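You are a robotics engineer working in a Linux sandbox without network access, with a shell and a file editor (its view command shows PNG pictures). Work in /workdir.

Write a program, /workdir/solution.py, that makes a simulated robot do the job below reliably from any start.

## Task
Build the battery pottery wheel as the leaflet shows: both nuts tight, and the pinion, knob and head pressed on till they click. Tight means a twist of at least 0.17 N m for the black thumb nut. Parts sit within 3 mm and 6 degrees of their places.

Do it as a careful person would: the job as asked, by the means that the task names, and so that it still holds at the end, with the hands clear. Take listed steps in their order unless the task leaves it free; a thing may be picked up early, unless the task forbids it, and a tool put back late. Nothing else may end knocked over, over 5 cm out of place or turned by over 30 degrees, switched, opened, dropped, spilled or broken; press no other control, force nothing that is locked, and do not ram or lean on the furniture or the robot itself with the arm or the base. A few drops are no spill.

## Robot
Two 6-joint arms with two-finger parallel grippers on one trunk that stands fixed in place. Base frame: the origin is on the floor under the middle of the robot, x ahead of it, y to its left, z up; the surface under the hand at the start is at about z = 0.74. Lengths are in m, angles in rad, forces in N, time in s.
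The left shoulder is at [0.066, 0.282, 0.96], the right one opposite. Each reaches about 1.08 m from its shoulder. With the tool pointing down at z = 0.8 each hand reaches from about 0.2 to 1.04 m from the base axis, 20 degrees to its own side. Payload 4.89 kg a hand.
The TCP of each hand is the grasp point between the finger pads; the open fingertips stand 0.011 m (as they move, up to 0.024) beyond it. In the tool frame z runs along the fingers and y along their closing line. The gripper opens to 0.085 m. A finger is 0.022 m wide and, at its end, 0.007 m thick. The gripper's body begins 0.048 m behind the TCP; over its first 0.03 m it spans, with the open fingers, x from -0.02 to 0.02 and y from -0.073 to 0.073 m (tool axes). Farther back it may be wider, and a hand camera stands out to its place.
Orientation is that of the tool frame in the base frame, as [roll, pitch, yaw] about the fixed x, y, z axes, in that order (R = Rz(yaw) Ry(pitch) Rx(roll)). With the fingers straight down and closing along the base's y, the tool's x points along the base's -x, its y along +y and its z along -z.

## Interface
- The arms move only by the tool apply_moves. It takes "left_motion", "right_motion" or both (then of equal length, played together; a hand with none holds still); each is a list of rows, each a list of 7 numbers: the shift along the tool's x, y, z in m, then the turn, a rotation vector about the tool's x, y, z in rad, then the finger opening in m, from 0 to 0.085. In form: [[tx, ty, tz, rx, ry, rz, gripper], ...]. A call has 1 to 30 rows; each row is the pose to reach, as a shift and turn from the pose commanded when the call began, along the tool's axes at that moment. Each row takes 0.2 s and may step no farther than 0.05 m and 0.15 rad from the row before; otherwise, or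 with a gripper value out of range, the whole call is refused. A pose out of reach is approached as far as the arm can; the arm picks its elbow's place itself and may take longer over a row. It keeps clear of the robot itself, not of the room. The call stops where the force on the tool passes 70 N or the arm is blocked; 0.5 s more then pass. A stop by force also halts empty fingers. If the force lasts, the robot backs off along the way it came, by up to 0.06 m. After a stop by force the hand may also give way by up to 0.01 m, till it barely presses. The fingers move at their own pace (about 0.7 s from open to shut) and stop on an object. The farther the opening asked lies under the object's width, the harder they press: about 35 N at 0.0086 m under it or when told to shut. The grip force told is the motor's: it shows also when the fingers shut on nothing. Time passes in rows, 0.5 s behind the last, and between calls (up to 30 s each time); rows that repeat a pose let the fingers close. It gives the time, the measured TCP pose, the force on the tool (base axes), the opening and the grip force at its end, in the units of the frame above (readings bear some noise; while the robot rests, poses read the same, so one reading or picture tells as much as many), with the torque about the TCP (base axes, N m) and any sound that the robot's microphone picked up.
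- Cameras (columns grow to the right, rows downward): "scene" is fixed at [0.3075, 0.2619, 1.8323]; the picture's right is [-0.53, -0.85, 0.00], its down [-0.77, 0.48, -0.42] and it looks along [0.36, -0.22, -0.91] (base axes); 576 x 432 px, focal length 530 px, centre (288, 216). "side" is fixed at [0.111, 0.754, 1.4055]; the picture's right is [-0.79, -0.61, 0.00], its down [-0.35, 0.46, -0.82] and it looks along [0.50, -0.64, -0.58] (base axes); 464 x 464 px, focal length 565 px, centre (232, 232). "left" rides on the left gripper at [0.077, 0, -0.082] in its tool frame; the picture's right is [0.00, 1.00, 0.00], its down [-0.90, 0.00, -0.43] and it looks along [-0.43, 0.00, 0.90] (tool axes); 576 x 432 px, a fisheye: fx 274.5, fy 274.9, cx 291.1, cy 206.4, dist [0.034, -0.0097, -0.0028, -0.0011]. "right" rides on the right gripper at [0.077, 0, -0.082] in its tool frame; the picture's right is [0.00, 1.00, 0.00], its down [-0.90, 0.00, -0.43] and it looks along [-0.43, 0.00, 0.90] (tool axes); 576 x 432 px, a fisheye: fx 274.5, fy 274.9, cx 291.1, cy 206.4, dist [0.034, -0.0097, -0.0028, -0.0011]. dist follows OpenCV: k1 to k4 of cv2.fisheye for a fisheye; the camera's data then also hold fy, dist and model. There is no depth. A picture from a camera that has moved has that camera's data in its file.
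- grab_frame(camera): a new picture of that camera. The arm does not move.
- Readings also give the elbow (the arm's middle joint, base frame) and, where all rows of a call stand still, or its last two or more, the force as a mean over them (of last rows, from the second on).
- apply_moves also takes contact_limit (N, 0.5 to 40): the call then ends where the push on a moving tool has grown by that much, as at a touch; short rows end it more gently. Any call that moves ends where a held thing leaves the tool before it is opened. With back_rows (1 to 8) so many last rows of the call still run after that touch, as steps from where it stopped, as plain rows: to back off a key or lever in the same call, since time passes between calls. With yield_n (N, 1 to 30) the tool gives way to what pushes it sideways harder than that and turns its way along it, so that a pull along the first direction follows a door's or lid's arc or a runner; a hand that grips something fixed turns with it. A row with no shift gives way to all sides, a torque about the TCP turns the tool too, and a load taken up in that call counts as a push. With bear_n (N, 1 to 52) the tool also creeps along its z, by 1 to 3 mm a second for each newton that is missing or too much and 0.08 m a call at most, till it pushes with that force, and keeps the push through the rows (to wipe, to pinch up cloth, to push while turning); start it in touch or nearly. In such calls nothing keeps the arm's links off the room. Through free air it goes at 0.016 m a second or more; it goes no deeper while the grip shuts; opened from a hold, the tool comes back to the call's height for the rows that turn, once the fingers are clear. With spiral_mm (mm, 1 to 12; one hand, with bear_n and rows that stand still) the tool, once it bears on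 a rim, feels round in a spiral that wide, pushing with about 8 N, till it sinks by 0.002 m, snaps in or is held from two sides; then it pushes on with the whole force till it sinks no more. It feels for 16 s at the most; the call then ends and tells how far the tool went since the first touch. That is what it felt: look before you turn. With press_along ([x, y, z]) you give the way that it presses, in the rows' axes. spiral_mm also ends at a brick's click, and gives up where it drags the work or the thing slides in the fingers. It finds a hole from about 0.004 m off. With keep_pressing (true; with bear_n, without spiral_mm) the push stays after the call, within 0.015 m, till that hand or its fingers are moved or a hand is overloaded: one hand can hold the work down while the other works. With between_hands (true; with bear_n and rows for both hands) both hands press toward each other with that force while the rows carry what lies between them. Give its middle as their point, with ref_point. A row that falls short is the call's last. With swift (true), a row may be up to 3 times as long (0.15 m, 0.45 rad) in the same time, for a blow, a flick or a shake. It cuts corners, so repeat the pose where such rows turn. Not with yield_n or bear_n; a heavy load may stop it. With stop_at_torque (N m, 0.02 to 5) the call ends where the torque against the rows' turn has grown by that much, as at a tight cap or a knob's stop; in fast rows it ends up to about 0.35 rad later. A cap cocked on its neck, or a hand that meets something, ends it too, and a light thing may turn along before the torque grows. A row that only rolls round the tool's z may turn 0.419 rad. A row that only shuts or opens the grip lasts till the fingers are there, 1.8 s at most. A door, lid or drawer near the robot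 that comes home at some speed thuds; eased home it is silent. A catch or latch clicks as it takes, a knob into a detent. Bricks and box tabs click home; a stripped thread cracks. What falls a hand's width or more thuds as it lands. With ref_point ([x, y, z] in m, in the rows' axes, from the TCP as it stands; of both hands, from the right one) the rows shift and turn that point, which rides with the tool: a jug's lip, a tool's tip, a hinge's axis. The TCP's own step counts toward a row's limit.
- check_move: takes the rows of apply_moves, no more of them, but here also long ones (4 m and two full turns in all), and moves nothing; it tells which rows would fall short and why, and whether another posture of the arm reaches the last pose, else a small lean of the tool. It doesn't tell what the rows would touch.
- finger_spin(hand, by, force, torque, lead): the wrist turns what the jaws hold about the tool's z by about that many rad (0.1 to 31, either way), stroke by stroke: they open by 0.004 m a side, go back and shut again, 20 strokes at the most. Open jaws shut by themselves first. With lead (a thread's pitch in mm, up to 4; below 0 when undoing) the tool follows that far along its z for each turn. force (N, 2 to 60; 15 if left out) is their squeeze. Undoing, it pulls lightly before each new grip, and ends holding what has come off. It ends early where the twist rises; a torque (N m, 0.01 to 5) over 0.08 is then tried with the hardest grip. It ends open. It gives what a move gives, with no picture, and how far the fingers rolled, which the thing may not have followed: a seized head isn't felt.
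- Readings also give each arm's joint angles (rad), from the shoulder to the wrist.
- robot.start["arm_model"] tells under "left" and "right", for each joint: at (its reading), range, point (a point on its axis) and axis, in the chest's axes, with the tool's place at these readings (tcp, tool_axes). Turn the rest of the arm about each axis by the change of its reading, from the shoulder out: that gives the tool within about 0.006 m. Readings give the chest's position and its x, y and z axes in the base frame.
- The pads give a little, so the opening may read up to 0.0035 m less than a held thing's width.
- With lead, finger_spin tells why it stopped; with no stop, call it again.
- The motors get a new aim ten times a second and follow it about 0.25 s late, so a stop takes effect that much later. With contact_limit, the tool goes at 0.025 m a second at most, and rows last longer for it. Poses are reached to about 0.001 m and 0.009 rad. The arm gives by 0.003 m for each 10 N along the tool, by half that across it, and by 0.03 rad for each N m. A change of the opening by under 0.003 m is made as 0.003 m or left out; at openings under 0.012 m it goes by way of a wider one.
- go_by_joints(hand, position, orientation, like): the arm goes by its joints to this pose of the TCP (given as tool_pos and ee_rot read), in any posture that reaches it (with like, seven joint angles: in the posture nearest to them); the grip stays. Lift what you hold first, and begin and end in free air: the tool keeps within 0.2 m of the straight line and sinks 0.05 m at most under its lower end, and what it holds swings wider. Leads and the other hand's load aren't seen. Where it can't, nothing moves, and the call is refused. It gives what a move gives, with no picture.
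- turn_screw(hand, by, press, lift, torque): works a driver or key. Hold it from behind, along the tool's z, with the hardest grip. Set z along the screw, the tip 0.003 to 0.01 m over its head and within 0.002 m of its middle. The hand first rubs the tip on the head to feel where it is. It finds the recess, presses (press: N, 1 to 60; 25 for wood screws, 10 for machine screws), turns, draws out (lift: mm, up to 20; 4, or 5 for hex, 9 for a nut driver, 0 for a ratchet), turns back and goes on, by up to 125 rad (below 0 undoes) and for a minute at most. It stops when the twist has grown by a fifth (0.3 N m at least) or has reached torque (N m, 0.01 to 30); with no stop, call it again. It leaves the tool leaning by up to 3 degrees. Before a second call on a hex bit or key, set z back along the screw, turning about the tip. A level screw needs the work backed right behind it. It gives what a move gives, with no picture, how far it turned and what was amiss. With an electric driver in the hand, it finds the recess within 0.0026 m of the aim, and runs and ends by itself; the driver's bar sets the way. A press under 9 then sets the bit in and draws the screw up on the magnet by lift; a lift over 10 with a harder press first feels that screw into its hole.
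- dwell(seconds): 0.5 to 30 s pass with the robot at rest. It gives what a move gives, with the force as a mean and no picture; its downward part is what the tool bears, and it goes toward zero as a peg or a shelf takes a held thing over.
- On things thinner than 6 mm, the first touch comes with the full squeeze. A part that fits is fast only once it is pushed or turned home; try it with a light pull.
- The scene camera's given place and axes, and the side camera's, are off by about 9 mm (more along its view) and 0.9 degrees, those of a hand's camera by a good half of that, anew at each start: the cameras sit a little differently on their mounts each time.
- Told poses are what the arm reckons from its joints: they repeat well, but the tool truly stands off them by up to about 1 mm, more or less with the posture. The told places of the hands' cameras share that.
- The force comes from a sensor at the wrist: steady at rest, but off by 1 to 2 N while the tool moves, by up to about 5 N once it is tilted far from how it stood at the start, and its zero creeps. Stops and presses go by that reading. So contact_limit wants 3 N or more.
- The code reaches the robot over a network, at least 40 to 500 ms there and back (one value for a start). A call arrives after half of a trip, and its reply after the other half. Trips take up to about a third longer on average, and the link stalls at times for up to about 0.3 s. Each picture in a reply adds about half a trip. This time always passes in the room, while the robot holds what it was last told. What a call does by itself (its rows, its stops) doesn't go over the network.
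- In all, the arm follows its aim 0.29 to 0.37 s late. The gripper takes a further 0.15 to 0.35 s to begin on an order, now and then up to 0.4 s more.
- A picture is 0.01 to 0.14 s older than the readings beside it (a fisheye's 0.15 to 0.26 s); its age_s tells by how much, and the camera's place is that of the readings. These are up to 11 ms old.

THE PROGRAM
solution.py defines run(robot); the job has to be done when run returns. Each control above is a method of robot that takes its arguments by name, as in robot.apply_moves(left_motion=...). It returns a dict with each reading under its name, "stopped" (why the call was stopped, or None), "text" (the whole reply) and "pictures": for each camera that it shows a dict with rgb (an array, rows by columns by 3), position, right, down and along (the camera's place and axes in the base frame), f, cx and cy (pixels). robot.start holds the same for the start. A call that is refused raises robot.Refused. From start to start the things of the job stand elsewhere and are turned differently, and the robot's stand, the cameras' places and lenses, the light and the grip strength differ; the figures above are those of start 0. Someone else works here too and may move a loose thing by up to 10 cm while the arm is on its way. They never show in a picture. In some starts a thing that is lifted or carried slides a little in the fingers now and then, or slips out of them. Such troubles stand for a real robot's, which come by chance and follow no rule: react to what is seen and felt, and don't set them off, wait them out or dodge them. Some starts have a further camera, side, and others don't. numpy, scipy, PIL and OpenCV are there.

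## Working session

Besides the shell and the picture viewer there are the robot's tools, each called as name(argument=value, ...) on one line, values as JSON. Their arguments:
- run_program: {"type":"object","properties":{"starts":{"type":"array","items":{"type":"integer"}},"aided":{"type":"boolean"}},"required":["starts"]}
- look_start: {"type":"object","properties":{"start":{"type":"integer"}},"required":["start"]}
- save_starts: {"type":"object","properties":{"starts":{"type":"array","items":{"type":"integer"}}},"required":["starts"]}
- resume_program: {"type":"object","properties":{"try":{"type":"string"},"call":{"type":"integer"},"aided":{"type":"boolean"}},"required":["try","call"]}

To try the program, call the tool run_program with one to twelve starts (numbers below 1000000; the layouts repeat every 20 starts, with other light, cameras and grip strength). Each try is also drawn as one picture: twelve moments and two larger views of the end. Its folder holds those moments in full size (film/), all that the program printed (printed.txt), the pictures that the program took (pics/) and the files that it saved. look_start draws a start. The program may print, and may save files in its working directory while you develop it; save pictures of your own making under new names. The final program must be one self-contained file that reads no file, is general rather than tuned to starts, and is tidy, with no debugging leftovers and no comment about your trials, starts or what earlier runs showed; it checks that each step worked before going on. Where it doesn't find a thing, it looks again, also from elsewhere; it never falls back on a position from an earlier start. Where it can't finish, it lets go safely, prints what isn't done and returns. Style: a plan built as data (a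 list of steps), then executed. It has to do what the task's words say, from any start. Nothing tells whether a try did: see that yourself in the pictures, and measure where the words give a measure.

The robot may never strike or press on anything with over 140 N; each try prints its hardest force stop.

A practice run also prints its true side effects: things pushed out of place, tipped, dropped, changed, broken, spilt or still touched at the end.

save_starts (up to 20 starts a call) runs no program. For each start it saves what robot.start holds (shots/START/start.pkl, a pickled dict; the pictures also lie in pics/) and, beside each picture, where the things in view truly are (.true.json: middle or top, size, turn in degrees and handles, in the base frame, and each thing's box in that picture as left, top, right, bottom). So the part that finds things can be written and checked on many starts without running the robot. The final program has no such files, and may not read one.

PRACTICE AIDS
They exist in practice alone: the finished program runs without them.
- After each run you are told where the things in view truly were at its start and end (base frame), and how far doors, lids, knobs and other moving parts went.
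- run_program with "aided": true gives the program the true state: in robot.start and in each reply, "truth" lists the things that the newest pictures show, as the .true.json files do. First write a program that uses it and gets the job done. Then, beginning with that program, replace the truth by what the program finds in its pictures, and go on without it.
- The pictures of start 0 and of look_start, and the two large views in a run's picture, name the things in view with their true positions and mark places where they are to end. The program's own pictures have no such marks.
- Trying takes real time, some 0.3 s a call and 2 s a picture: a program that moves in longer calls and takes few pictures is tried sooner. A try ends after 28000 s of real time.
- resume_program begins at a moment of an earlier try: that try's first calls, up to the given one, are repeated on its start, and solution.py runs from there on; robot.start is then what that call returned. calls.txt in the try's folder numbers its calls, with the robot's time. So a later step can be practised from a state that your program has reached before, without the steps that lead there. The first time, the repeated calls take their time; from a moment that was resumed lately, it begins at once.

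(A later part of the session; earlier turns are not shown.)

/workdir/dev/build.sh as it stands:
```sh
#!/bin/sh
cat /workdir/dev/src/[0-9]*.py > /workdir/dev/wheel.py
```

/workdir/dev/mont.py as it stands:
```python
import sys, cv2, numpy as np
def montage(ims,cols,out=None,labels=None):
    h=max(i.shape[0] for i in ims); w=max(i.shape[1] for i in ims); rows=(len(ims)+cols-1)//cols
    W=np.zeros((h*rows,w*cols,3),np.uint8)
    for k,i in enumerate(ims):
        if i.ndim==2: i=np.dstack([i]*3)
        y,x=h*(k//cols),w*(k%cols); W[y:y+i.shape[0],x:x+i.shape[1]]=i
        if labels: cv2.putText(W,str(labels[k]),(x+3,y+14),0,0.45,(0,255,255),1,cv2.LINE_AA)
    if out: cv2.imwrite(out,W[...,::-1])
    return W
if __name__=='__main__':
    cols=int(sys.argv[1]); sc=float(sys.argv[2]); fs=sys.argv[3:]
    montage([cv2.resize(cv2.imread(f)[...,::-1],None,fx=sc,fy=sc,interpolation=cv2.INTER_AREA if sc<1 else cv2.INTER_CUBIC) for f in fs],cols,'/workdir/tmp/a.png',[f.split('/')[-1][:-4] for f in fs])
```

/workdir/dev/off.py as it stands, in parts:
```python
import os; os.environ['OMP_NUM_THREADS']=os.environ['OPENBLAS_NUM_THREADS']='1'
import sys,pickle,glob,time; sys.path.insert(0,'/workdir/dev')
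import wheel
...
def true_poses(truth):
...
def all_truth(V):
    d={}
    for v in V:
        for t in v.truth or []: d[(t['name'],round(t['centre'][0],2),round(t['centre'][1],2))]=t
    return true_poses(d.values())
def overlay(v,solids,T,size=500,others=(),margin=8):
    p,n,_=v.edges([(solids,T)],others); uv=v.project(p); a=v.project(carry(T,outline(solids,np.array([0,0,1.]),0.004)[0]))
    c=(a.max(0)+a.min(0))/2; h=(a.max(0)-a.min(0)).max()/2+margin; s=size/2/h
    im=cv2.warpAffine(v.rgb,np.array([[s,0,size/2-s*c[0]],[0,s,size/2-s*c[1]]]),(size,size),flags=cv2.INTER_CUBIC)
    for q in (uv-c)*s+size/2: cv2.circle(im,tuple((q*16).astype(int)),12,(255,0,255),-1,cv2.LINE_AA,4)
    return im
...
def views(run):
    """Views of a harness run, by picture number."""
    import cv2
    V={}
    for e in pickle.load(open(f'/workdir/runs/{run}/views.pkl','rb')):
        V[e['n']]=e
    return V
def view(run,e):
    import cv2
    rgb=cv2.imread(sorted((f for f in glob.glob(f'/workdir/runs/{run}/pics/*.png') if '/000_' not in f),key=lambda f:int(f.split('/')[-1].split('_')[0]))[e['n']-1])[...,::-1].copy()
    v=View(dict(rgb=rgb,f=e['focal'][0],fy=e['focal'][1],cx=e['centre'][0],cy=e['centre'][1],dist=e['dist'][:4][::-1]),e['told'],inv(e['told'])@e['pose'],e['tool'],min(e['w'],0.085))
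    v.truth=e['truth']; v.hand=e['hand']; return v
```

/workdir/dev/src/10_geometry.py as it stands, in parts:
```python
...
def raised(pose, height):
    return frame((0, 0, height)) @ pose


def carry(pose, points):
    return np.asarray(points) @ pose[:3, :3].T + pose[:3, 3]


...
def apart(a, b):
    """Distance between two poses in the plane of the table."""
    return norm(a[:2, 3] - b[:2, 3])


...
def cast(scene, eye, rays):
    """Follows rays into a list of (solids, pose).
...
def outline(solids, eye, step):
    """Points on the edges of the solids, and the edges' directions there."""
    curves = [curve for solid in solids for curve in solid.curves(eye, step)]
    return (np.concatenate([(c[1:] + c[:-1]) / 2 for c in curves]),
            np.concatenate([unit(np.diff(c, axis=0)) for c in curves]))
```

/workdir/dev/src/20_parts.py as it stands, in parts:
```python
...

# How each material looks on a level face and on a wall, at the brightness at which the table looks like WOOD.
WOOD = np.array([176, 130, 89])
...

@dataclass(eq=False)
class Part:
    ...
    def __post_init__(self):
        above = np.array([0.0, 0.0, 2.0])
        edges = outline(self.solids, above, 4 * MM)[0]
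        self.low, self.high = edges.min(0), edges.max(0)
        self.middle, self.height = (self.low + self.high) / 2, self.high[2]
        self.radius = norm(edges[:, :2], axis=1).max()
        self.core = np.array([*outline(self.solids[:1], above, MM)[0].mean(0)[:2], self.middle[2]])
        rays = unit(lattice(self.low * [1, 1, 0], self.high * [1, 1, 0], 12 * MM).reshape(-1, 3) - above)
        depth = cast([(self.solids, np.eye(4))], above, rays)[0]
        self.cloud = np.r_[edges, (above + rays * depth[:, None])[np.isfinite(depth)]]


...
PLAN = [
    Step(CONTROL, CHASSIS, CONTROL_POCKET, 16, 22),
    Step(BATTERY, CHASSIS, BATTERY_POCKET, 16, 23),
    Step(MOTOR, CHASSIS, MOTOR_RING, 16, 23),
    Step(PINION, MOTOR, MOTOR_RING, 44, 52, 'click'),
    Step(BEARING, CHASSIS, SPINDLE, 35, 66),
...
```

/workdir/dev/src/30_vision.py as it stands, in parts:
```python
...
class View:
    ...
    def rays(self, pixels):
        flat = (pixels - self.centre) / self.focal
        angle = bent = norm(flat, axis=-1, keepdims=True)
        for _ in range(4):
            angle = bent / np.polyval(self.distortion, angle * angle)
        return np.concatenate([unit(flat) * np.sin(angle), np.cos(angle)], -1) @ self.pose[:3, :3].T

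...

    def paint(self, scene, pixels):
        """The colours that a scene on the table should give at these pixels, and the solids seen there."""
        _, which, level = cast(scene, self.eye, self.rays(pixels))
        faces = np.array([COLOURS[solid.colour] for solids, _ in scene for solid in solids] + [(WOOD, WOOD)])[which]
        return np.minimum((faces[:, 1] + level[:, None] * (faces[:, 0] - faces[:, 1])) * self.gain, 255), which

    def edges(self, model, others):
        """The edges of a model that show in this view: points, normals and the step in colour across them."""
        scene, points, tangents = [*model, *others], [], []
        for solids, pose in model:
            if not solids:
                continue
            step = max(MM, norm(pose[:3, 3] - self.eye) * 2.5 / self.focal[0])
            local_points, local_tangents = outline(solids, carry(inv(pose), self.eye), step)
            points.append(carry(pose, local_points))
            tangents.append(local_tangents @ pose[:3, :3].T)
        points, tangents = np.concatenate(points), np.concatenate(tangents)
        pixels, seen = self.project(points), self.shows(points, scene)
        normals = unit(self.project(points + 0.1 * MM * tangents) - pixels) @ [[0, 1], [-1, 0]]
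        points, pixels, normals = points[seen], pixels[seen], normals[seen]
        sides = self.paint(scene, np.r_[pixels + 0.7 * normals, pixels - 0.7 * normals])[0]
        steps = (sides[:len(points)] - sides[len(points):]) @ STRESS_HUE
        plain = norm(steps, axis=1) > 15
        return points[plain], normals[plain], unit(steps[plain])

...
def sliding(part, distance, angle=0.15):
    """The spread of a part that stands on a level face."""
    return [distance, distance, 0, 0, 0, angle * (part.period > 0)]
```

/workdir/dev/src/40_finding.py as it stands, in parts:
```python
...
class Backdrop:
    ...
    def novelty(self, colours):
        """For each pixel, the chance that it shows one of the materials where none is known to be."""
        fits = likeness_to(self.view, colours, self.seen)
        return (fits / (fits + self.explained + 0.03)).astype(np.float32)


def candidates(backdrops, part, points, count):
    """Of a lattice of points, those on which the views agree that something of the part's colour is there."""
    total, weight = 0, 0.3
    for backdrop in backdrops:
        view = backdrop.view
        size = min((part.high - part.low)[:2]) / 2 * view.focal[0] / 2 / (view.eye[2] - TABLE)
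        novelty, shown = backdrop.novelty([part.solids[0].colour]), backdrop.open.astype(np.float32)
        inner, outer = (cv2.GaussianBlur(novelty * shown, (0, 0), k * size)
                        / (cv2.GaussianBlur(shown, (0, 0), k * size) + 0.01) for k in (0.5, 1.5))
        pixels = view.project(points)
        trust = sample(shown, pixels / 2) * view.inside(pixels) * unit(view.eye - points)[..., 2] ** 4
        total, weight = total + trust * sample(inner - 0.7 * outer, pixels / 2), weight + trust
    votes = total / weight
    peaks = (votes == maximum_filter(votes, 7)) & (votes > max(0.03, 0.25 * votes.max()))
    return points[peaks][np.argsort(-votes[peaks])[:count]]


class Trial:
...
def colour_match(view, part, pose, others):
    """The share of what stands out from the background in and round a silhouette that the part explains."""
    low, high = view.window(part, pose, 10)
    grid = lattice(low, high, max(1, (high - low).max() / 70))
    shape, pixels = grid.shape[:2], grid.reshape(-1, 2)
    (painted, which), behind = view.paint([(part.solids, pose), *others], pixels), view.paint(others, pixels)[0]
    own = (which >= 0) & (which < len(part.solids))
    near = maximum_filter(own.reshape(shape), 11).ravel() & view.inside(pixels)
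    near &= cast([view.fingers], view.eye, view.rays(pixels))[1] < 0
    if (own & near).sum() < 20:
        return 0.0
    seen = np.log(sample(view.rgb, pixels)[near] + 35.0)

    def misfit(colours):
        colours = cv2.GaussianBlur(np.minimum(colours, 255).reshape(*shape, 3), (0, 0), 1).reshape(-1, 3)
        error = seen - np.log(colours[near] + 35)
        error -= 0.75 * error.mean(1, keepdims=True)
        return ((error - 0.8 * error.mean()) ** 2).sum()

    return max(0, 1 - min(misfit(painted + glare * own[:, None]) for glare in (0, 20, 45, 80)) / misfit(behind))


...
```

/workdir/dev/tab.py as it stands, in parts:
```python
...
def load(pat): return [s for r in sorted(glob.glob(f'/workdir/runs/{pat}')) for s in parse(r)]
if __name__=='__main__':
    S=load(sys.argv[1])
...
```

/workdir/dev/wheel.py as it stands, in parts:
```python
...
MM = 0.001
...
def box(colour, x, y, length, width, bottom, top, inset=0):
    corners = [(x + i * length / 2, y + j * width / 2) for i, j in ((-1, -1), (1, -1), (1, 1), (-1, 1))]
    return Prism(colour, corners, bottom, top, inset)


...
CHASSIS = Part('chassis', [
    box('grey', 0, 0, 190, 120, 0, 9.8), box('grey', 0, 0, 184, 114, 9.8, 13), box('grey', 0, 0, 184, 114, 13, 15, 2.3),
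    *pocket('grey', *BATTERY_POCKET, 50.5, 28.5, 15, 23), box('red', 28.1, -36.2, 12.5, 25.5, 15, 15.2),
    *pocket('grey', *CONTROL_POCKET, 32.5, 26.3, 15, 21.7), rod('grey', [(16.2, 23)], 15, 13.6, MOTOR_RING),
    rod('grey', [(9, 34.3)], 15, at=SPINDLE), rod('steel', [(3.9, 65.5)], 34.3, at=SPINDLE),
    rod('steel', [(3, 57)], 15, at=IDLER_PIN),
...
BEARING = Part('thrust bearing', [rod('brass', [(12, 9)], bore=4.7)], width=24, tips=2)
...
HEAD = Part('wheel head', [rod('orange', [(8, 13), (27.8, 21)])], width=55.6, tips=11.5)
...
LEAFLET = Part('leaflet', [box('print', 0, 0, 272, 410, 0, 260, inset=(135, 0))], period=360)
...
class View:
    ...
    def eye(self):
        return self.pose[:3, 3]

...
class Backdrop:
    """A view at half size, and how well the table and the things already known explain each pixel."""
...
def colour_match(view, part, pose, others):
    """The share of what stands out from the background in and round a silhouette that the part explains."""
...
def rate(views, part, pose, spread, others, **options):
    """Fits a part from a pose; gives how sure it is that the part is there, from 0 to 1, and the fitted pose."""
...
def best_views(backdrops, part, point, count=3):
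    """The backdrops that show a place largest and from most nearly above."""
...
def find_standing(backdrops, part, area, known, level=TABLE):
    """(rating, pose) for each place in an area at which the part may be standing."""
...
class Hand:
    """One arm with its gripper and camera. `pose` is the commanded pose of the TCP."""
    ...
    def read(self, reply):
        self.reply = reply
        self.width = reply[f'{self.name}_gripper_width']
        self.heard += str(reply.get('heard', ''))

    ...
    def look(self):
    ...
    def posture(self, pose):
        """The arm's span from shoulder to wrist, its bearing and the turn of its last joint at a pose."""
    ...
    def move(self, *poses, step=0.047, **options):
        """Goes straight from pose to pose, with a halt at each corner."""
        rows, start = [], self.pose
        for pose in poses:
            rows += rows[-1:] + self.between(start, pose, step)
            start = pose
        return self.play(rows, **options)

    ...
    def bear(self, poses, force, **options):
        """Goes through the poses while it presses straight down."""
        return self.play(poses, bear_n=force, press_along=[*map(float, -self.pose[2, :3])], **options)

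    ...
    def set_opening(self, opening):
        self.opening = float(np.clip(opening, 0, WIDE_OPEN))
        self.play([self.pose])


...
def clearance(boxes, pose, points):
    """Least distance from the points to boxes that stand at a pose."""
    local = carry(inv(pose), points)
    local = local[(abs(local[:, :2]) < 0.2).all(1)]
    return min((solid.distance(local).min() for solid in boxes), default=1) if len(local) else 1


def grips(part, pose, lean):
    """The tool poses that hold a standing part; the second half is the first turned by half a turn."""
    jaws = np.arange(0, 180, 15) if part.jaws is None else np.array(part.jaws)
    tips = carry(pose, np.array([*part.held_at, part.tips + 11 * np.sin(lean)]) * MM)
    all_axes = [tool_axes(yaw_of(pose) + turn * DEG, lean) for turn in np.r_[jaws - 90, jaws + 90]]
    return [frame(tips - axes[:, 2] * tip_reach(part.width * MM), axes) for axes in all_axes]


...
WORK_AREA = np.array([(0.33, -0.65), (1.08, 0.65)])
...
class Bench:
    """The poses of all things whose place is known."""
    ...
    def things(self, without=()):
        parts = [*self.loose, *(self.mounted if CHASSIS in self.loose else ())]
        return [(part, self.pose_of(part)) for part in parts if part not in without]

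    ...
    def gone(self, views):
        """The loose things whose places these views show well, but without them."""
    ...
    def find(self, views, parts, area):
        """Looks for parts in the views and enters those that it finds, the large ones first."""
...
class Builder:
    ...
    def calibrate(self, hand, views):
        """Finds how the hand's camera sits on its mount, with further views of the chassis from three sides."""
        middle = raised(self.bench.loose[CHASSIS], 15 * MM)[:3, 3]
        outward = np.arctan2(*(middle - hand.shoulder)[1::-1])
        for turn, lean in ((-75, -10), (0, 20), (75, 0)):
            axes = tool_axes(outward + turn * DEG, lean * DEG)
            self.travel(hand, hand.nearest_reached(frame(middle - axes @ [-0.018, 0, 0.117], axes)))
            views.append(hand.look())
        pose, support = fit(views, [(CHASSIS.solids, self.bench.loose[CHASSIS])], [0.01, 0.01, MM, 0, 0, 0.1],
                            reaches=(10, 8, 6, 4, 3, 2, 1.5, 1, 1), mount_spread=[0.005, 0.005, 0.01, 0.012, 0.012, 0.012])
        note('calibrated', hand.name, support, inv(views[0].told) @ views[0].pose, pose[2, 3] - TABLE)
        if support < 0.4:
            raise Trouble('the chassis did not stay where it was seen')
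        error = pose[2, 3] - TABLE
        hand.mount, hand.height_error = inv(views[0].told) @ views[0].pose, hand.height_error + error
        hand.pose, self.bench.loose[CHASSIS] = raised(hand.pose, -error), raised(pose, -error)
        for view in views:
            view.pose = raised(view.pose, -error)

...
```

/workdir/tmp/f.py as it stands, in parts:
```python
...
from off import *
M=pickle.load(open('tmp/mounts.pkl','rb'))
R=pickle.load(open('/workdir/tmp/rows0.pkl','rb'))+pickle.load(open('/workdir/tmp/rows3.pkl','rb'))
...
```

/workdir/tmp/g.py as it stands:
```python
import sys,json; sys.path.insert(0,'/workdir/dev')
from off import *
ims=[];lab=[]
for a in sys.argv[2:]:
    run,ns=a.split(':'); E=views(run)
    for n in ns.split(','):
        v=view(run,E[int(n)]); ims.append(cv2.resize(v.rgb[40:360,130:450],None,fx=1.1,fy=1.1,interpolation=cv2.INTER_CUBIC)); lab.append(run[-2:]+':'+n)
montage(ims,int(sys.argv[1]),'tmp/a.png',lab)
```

```bash
cd /workdir; cat > tmp/k.py <<'EOF'
import sys,json; sys.path.insert(0,'/workdir/dev')
from off import *
wheel.note=lambda *a,**kw: None
ims=[];lab=[]
def survey(run):
    E=views(run); V=[view(run,E[n]) for n in range(1,15)]
    for hand,first,last in (('left',0,7),('right',7,14)):
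        later=next(e for n,e in E.items() if n>14 and e['hand']==hand); mount=inv(later['told'])@later['pose']
        err=[float(l.split()[-1]) for l in open(f'/workdir/runs/{run}/notes.txt') if 'calibrated '+hand in l][0]
        for v in V[first:last]: v.pose=raised(v.told@mount,-err)
    return V
if __name__=='__main__':
  for k,part in ((6,BEARING),(10,BEARING),(4,HEAD),(6,HEAD)):
    V=survey(f'009_start{k}'); tr=all_truth(V)
    b=Bench(); b.find(V,[CHASSIS,LEAFLET],WORK_AREA); known=b.things(); B=[Backdrop(v,known) for v in V]
    F=sorted(find_standing(B,part,WORK_AREA,known),key=lambda m:-m[0])
    print(k,part.name,[(round(r,2),p[:2,3].round(3)) for r,p in F],tr.get(part,np.eye(4))[:2,3])
    p=tr.get(part,F[0][1])
    for x in best_views(B,part,p[:3,3],4):
        v=x.view; r,P=rate([v],part,p,sliding(part,0.003),[])
        ims.append(overlay(v,part.solids,P,200)); lab.append(f'{k} {r:.2f} c{colour_match(v,part,P,[]):.2f}')
  montage(ims,7,'tmp/a.png',lab)
EOF
python tmp/k.py
```

```text
6 thrust bearing [(np.float64(0.08), array([ 0.57, -0.23])), (np.float64(0.01), array([0.62, 0.03])), (np.float64(0.0), array([ 1.08, -0.46]))] [ 0.58 -0.23]
10 thrust bearing [(np.float64(0.09), array([0.67, 0.03])), (np.float64(0.05), array([ 0.56, -0.08])), (np.float64(0.0), array([ 0.97, -0.35]))] [0.67 0.03]
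4 wheel head [(np.float64(0.05), array([ 1.05, -0.39])), (np.float64(0.0), array([ 0.56, -0.07])), (np.float64(0.0), array([0.42, 0.62])), (np.float64(0.0), array([0.41, 0.61])), (np.float64(0.0), array([0.35, 0.31])), (np.float64(0.0), array([0.69, 0.42]))] [0. 0.]
6 wheel head [(np.float64(0.08), array([ 0.69, -0.17])), (np.float64(0.05), array([ 1.06, -0.44])), (np.float64(0.0), array([ 0.6 , -0.01])), (np.float64(0.0), array([0.35, 0.28])), (np.float64(0.0), array([0.4 , 0.59])), (np.float64(0.0), array([0.35, 0.12]))] [0. 0.]
```

View /workdir/tmp/a.png

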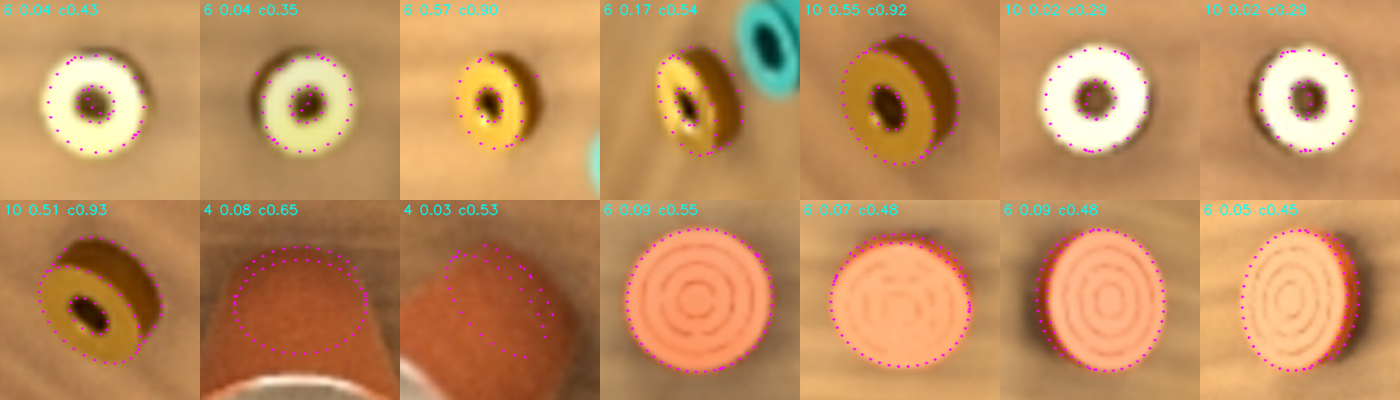

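```bash
cd /workdir; python - <<'EOF'
p='dev/src/20_parts.py'; s=open(p).read()
a=s.index('# How each material'); b=s.index('@dataclass')
s=s[:a]+'''# How each material looks on a level face, on a wall and in glare, where the table looks like WOOD.
WOOD = np.array([176, 130, 89])
COLOURS = {
    'black': ((88, 80, 72), (38, 30, 24), (110, 102, 95)), 'grey': ((109, 107, 104), (66, 62, 58), (135, 132, 128)),
    'white': ((252, 246, 238), (170, 148, 122), (290, 285, 275)), 'steel': ((183, 165, 150), (80, 73, 68), (240, 235, 230)),
    'tin': ((192, 176, 160), (113, 81, 53), (270, 262, 255)), 'brass': ((220, 168, 64), (105, 60, 8), (265, 265, 205)),
    'red': ((240, 84, 72), (135, 35, 25), (290, 125, 110)), 'orange': ((250, 130, 72), (165, 66, 24), (265, 180, 130)),
    'yellow': ((238, 196, 60), (155, 105, 15), (280, 245, 115)), 'green': ((181, 231, 191), (99, 120, 88), (215, 265, 225)),
    'teal': ((74, 177, 172), (42, 100, 88), (115, 220, 212)), 'blue': ((83, 112, 182), (42, 55, 86), (115, 148, 220)),
    'purple': ((160, 126, 178), (125, 94, 138), (195, 160, 212)), 'hole': ((25, 35, 25),) * 3,
    'print': ((250, 244, 235), (225, 215, 200), (250, 244, 235)),
}


'''+s[b:]
open(p,'w').write(s)
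p='dev/src/30_vision.py'; s=open(p).read()
a=s.index('    def paint('); b=s.index('    def edges(')
s=s[:a]+'''    def paint(self, scene, pixels):
        """The colours that a scene on the table should give at these pixels, the same in glare, and the solids seen."""
        _, which, level = cast(scene, self.eye, self.rays(pixels))
        looks = np.array([COLOURS[solid.colour] for solids, _ in scene for solid in solids] + [(WOOD,) * 3])[which]
        plain, glaring = (looks[:, 1] + level[:, None] * (looks[:, face] - looks[:, 1]) for face in (0, 2))
        return np.minimum(plain * self.gain, 255), np.minimum(glaring * self.gain, 255), which

'''+s[b:]
open(p,'w').write(s)
p='dev/src/40_finding.py'; s=open(p).read()
s=s.replace("(painted, which), behind =","(plain, glaring, which), behind =")
s=s.replace("""    return max(0, 1 - min(misfit(painted + glare * own[:, None]) for glare in (0, 20, 45, 80)) / misfit(behind))""",
"""    best = min(misfit(plain + glare * own[:, None] * (glaring - plain)) for glare in (0, 0.4, 0.8, 1.2))
    return max(0, 1 - best / misfit(behind))""")
s=s.replace("np.minimum(colours, 255).reshape","colours.reshape")
open(p,'w').write(s)
EOF
dev/build.sh; cat > tmp/d.py <<'EOF'
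import sys; sys.path.insert(0,'/workdir/tmp')
from k import *
M=pickle.load(open('tmp/mounts.pkl','rb'))
for run in sys.argv[1:]:
    R={}
    wheel.note=lambda *a,**kw: R.__setitem__(a[1][-6:]+str(len(R)),round(float(a[2]),2)) if a[0]=='found' else None
    if run<'007':
        V=load(run)
        for v in V: v.pose=v.told@M[int(run[-1]),v.hand]
    else: V=survey(run)
    tr=all_truth(V); t0=time.time()
    b=Bench(); b.find(V,[CHASSIS,LEAFLET]+[s.part for s in PLAN],WORK_AREA)
    e=max((float(round(min(apart(b.loose[p],tr[q]) for q in tr if q.name==p.name)*1000,1)),p.name) for p in tr if p in b.loose)
    print(run,len(b.loose),sorted(R.items(),key=lambda x:x[1])[:3],'worst',e,round(time.time()-t0),[p.name for p in b.gone(V)])
EOF
python tmp/d.py 009_start{3,4,5,6} 006_start{0,1,2} & python tmp/d.py 009_start{7,8,9,10} 006_start{3,4,5}; wait
```

```text
009_start7 18 [('e post17', 0.24), ('sleeve16', 0.28), ('motor15', 0.32)] worst (2.3, 'slip pan') 22 []
009_start8 17 [('l head16', 0.36), ('eaflet1', 0.48), ('pinion15', 0.49)] worst (1.6, 'speed knob') 21 []
009_start9 18 [('l head17', 0.22), ('r gear16', 0.37), ('pinion15', 0.38)] worst (1.9, 'thrust bearing') 21 []
009_start10 18 [('l head17', 0.2), ('earing16', 0.24), ('eaflet1', 0.34)] worst (2.0, 'guide arm') 22 []
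006_start3 18 [('l head17', 0.22), ('motor16', 0.28), ('r gear14', 0.33)] worst (3.2, 'slip pan') 23 []
006_start4 18 [('l head17', 0.2), ('r gear15', 0.37), ('earing16', 0.37)] worst (2.4, 'spacer sleeve') 23 []
006_start5 18 [('r gear17', 0.27), ('l head16', 0.35), ('ontrol15', 0.39)] worst (1.5, 'idler gear') 24 []
009_start3 18 [('l head17', 0.31), ('d knob16', 0.35), ('r gear15', 0.36)] worst (2.6, 'slip pan') 22 []
009_start4 17 [('r gear16', 0.29), ('d knob15', 0.3), ('earing14', 0.36)] worst (1.5, 'slip pan') 21 []
009_start5 18 [('r gear17', 0.35), ('l head16', 0.39), ('pinion15', 0.42)] worst (1.4, 'thumb nut') 22 []
009_start6 17 [('earing16', 0.18), ('r gear15', 0.33), ('pinion13', 0.36)] worst (2.5, 'thumb nut') 23 []
006_start0 18 [('de arm17', 0.17), ('motor16', 0.38), ('earing15', 0.42)] worst (43.6, 'guide arm') 22 []
006_start1 18 [('earing17', 0.2), ('l head16', 0.34), ('motor15', 0.37)] worst (1.5, 'slip pan') 23 []
006_start2 18 [('r gear17', 0.16), ('l head16', 0.3), ('earing15', 0.37)] worst (1.6, 'speed control') 23 []
```

```bash
cd /workdir; python - <<'EOF'
p='dev/src/20_parts.py'; s=open(p).read()
s=s.replace("""        self.core = np.array([*outline(self.solids[:1], above, MM)[0].mean(0)[:2], self.middle[2]])
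""","""        self.colour = self.solids[0].colour
        body = outline([solid for solid in self.solids if solid.colour == self.colour], above, MM)[0]
        self.core = (body.min(0) + body.max(0)) / 2     # middle of what has the main colour
""")
open(p,'w').write(s)
p='dev/src/40_finding.py'; s=open(p).read()
s=s.replace("backdrop.novelty([part.solids[0].colour])","backdrop.novelty([part.colour])")
open(p,'w').write(s)
EOF
dev/build.sh; cat > tmp/e.py <<'EOF'
import sys; sys.path.insert(0,'/workdir/tmp')
from k import *
for run in sys.argv[1:]:
    V=survey(run); tr=all_truth(V)
    b=Bench(); b.find(V,[CHASSIS,LEAFLET]+[s.part for s in PLAN],WORK_AREA)
    for part in [s.part for s in PLAN if s.part not in b.loose]:
        known=b.things(); B=[Backdrop(v,known) for v in V]
        F=sorted(find_standing(B,part,WORK_AREA,known),key=lambda m:-m[0])
        print(run,part.name,[(round(float(r),2),p[:2,3].round(3)) for r,p in F],tr.get(part,np.eye(4))[:2,3])
    ims+= [cv2.resize(V[i].rgb,None,fx=.6,fy=.6,interpolation=cv2.INTER_AREA) for i in (7,8,9,10)]
montage(ims,4,'tmp/a.png')
EOF
python tmp/e.py 009_start{4,6,8}
```

```text
009_start4 wheel head [(0.1, array([ 0.63, -0.07])), (0.05, array([ 1.05, -0.39])), (0.0, array([0.89, 0.12])), (0.0, array([0.66, 0.14])), (0.0, array([0.62, 0.15])), (0.0, array([ 0.76, -0.02]))] [0. 0.]
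009_start6 wheel head [(0.11, array([ 0.69, -0.17])), (0.05, array([ 1.06, -0.44])), (0.0, array([0.38, 0.26])), (0.0, array([0.86, 0.04])), (0.0, array([0.67, 0.13])), (0.0, array([0.65, 0.09]))] [0. 0.]
009_start8 thrust bearing [(0.0, array([0.45, 0.61])), (0.0, array([ 0.45, -0.62])), (0.0, array([0.6 , 0.61])), (0.0, array([0.61, 0.61])), (0.0, array([0.71, 0.61])), (0.0, array([ 0.69, -0.62]))] [ 0.46 -0.3 ]
```

View /workdir/tmp/a.png

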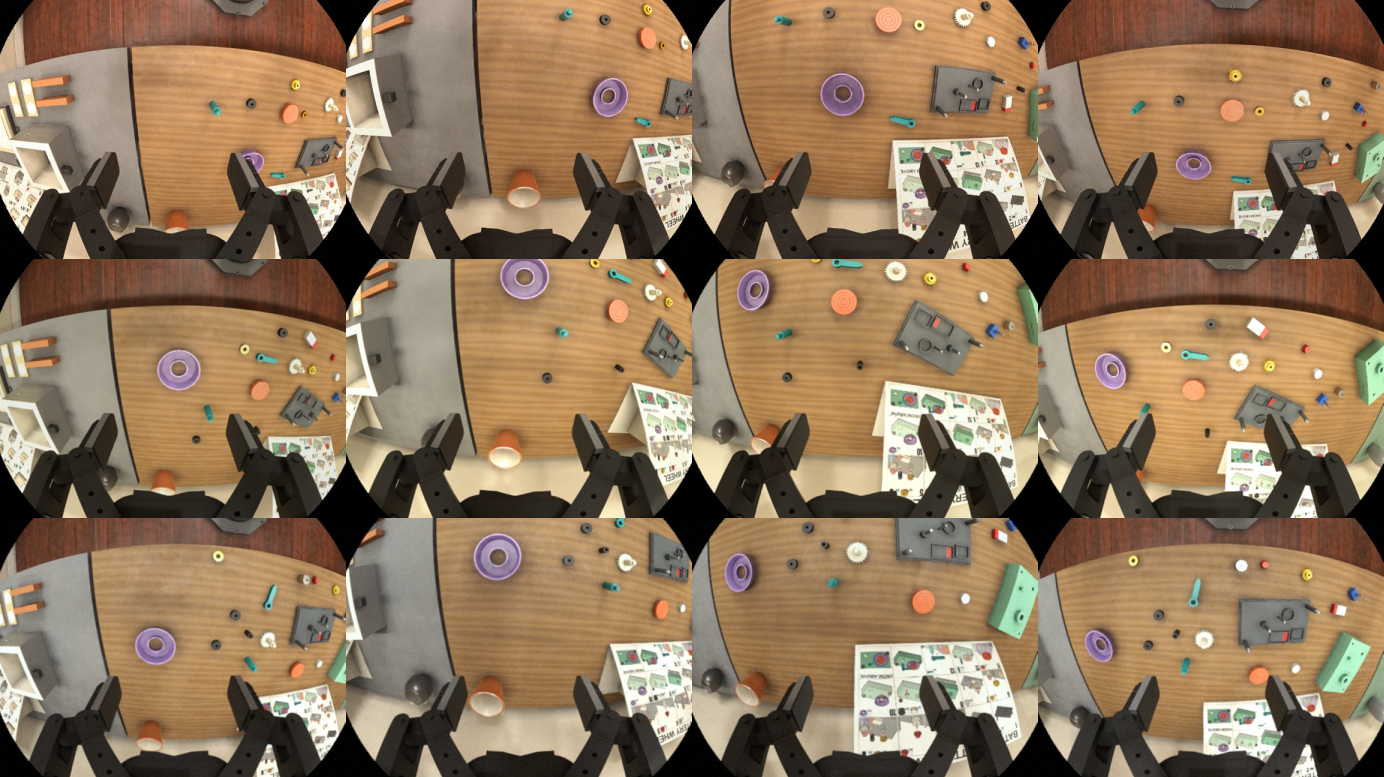

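```bash
cd /workdir; ls runs/009_start9/film | tail -4; cat > tmp/r2.py <<'EOF'
import sys,json; sys.path.insert(0,'/workdir/dev')
from off import *
class R: pass
def hands():
    r=R(); r.start=pickle.load(open('/workdir/shots/0/start.pkl','rb')); return [Hand(r,n) for n in ('left','right')]
def layout(k): return true_poses({(t['name'],round(t['centre'][0],2)):t for f in glob.glob(f'/workdir/shots/{k}/pics/*.true.json') for t in json.load(open(f))['things']}.values())
if __name__=='__main__':
  H=hands()
  for k in range(20):
    T=layout(k); C=T[CHASSIS]
    sp=[min(h.posture(raised(grips(s.part,C@s.seat,0)[0],s.rise))[0] for h in H) for s in PLAN]
    pts=np.concatenate([carry(p,q.cloud) for q,p in T.items() if q is not CHASSIS])
    print(k,C[:2,3],f'{max(sp):.3f}',PLAN[np.argmax(sp)].part.name,f'{sorted(sp)[-2]:.3f} gap {clearance([box("grey",0,0,190,120,0,200)],C,pts)*1000:.0f}')
EOF
python tmp/r2.py; python tmp/g.py 4 009_start9:66,67,68 009_start7:71
```

```text
08_286s.png
09_443s.png
10_663s.png
11_775s.png
0 [0.57 0.11] 0.583 thumb nut 0.542 gap 42
1 [0.74 0.15] 0.706 thumb nut 0.690 gap 24
2 [ 0.69 -0.05] 0.668 cover 0.657 gap 29
3 [0.72 0.04] 0.725 guide arm 0.720 gap 29
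4 [0.79 0.14] 0.755 thumb nut 0.712 gap 40
5 [ 0.8  -0.04] 0.815 thumb nut 0.790 gap 45
6 [0.77 0.06] 0.747 guide arm 0.742 gap 35
7 [0.8  0.17] 0.730 thumb nut 0.727 gap 28
8 [0.61 0.04] 0.614 thumb nut 0.613 gap 45
9 [0.76 0.04] 0.757 guide arm 0.752 gap 36
10 [0.54 0.17] 0.528 thumb nut 0.506 gap 51
11 [0.69 0.1 ] 0.685 thumb nut 0.668 gap 18
12 [0.75 0.12] 0.725 thumb nut 0.709 gap 32
13 [0.74 0.02] 0.735 guide arm 0.730 gap 35
14 [0.58 0.04] 0.607 guide arm 0.601 gap 53
15 [0.8  0.05] 0.785 guide arm 0.781 gap 26
16 [0.77 0.14] 0.730 thumb nut 0.693 gap 37
17 [0.78 0.07] 0.745 cover 0.734 gap 33
18 [0.74 0.05] 0.734 guide arm 0.729 gap 27
19 [0.75 0.12] 0.722 thumb nut 0.706 gap 22
```

View /workdir/tmp/a.png

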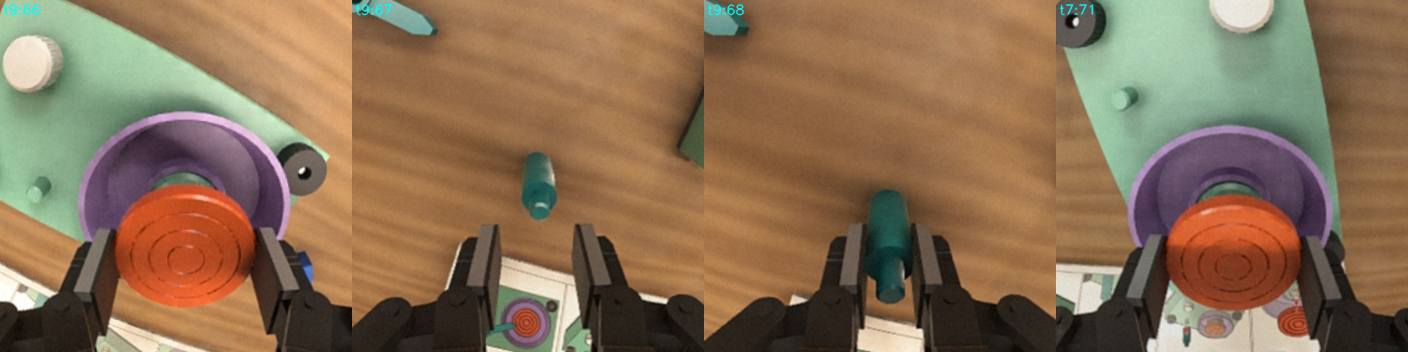

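```bash
cd /workdir; python tmp/g.py 4 009_start9:69,70,74 009_start7:73,75,76; grep -E "^\[22[1-4] " runs/009_start9/calls.log | cut -c1-170 | sed "s/'press_along.*}/}/"
```

```text
[221 725.4] apply_moves right {'right_motion': 6, 'bear_n': 27, } p=[0.7686, 0.0819, 0.858
[222 727.6] apply_moves right {'right_motion': 1} p=[0.7691, 0.082, 0.8588] F=[-0.2, -0.1, 0.0] M=[0.01, -0.03, 0.0] w=0.0683 g=0.0 [] []
[223 728.6] apply_moves right {'right_motion': 1} p=[0.7676, 0.0823, 0.8729] F=[-0.2, -0.1, 0.2] M=[0.01, -0.04, -0.03] w=0.0683 g=0.1 [] []
[224 729.5] apply_moves right {'right_motion': 1} p=[0.7686, 0.0815, 0.8875] F=[-0.2, -0.4, 0.4] M=[0.04, -0.03, -0.03] w=0.0683 g=0.0 [] []
```

View /workdir/tmp/a.png

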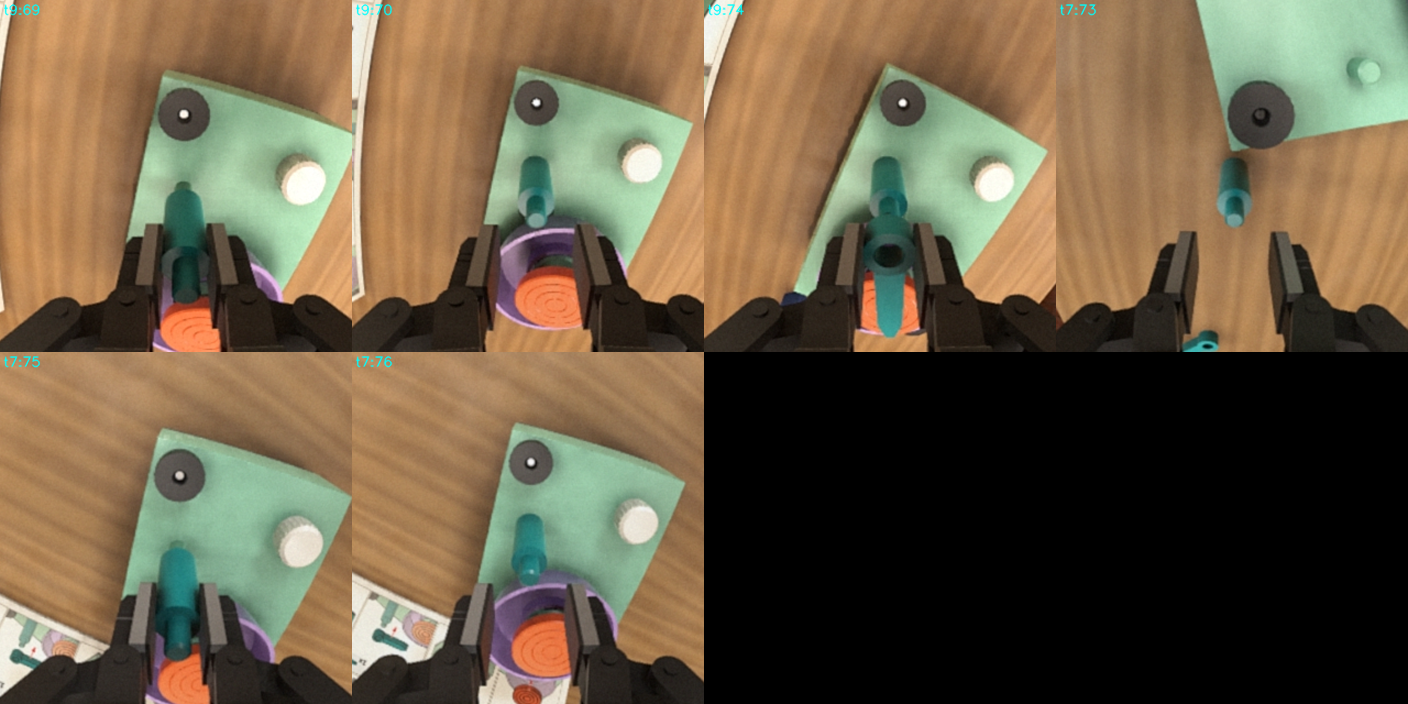

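```bash
cd /workdir; cat > solution.py <<'EOF'
import sys; sys.path.insert(0,'/workdir/dev')
import harness
from wheel import *
def body(robot):
    h=Hand(robot,'right'); h.opening=0
    def log(t): r=h.reply; print(t,r['right_tool_pos'],r['right_force'],r['right_wrist_torque'],r['right_gripper_width'],h.heard,str(r['stopped'])[:40]); 
    late=robot.start['clock']>720
    for f in ((32,38) if late else (12,17,22,27,32)):
        h.bear([h.pose]*8,f); log(f)
        if h.heard: return
    h.set_opening(0.068); top=raised(h.pose,0.035); h.move(top); h.move(top); h.look(); h.set_opening(0); h.move(raised(h.pose,-0.035),contact_limit=6); log('touch')
    for f in (20,30,40,50):
        h.bear([h.pose]*8,f); log(f)
        if h.heard: return
def run(robot): harness.run(robot,body)
EOF
```

```text
(no output)
```

resume_program(try="009_start9", call=221, aided=true)

```text
start 9: the program ran to its end; ended at 740 s after 9 calls; force stops 0; side effects: pw head is still touched; picture: runs/010_start9/film.png
truly, at the start (base frame, m): wheel chassis middle [0.764, 0.043, 0.776], turned -95.0 degrees; battery pack middle [0.63, -0.079, 0.749], turned -150.0 degrees; blue speed control middle [0.823, 0.217, 0.77], turned -50.0 degrees; motor middle [0.696, 0.271, 0.758], turned 134.0 degrees; black spacer sleeve middle [0.725, -0.211, 0.754], turned 123.0 degrees; brass thrust bearing middle [0.871, -0.063, 0.744], turned -165.0 degrees; yellow idler gear middle [0.888, 0.156, 0.748], turned 83.0 degrees; spindle gear middle [0.655, 0.207, 0.763], turned 80.0 degrees; green wheel cover middle [0.873, 0.353, 0.775], turned 97.0 degrees; purple slip pan middle [0.832, -0.37, 0.753], turned -79.0 degrees; teal guide post middle [0.854, -0.143, 0.771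], turned 50.0 degrees; teal guide arm middle [0.774, -0.256, 0.747], turned 73.0 degrees; red pinion middle [0.601, 0.077, 0.748], turned 71.0 degrees; black thumb nut middle [0.609, -0.163, 0.746], turned -157.0 degrees; black thumb nut middle [0.831, -0.278, 0.746], turned -59.0 degrees; white speed knob middle [0.561, 0.209, 0.748], turned 9.0 degrees
truly, at the end (base frame, m): wheel chassis middle [0.762, 0.043, 0.776], turned -94.0 degrees; battery pack middle [0.726, 0.036, 0.765], turned -95.0 degrees; blue speed control middle [0.823, 0.217, 0.77], turned -50.0 degrees; motor middle [0.784, 0.014, 0.774], turned 23.0 degrees; black spacer sleeve middle [0.779, 0.04, 0.77], turned -136.0 degrees; brass thrust bearing middle [0.765, 0.078, 0.779], turned -80.0 degrees; yellow idler gear middle [0.779, 0.04, 0.792], turned 20.0 degrees; spindle gear middle [0.765, 0.078, 0.807], turned 61.0 degrees; green wheel cover middle [0.762, 0.043, 0.786], turned -94.0 degrees; purple slip pan middle [0.766, 0.078, 0.818], turned -52.0 degrees; teal guide post middle [0.854, -0.143, 0.771], turned 50.0 degrees; teal guide arm middle [0.774, -0.256, 0.747], turned 73.0 degrees; red pinion middle [0.784, 0.014, 0.792], turned 23.0 degrees; black thumb nut middle [0.801, -0.04, 0.811], turned -159.0 degrees; black thumb nut middle [0.723, 0.126, 0.811], turned -122.0 degrees; white speed knob middle [0.73, -0.016, 0.813], turned 4.0 degrees
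32 [0.7698, 0.0824, 0.8528] [-0.6, -2.8, 28.1] [-0.01, -0.03, -0.01] 0.0552  None
38 [0.7692, 0.0821, 0.8363] [0.4, -2.2, 26.8] [0.02, 0.0, 0.0] 0.0547  None
touch [0.7692, 0.0816, 0.873] [0.2, -0.6, 0.8] [0.01, 0.03, -0.01] 0.0  stopped in row 1 (right hand): the force
20 [0.7698, 0.0821, 0.8685] [-2.2, -1.8, 19.3] [-0.08, 0.22, 0.0] 0.0 snap None
sim 740.1 real 67 cpu 0 pics 1
```

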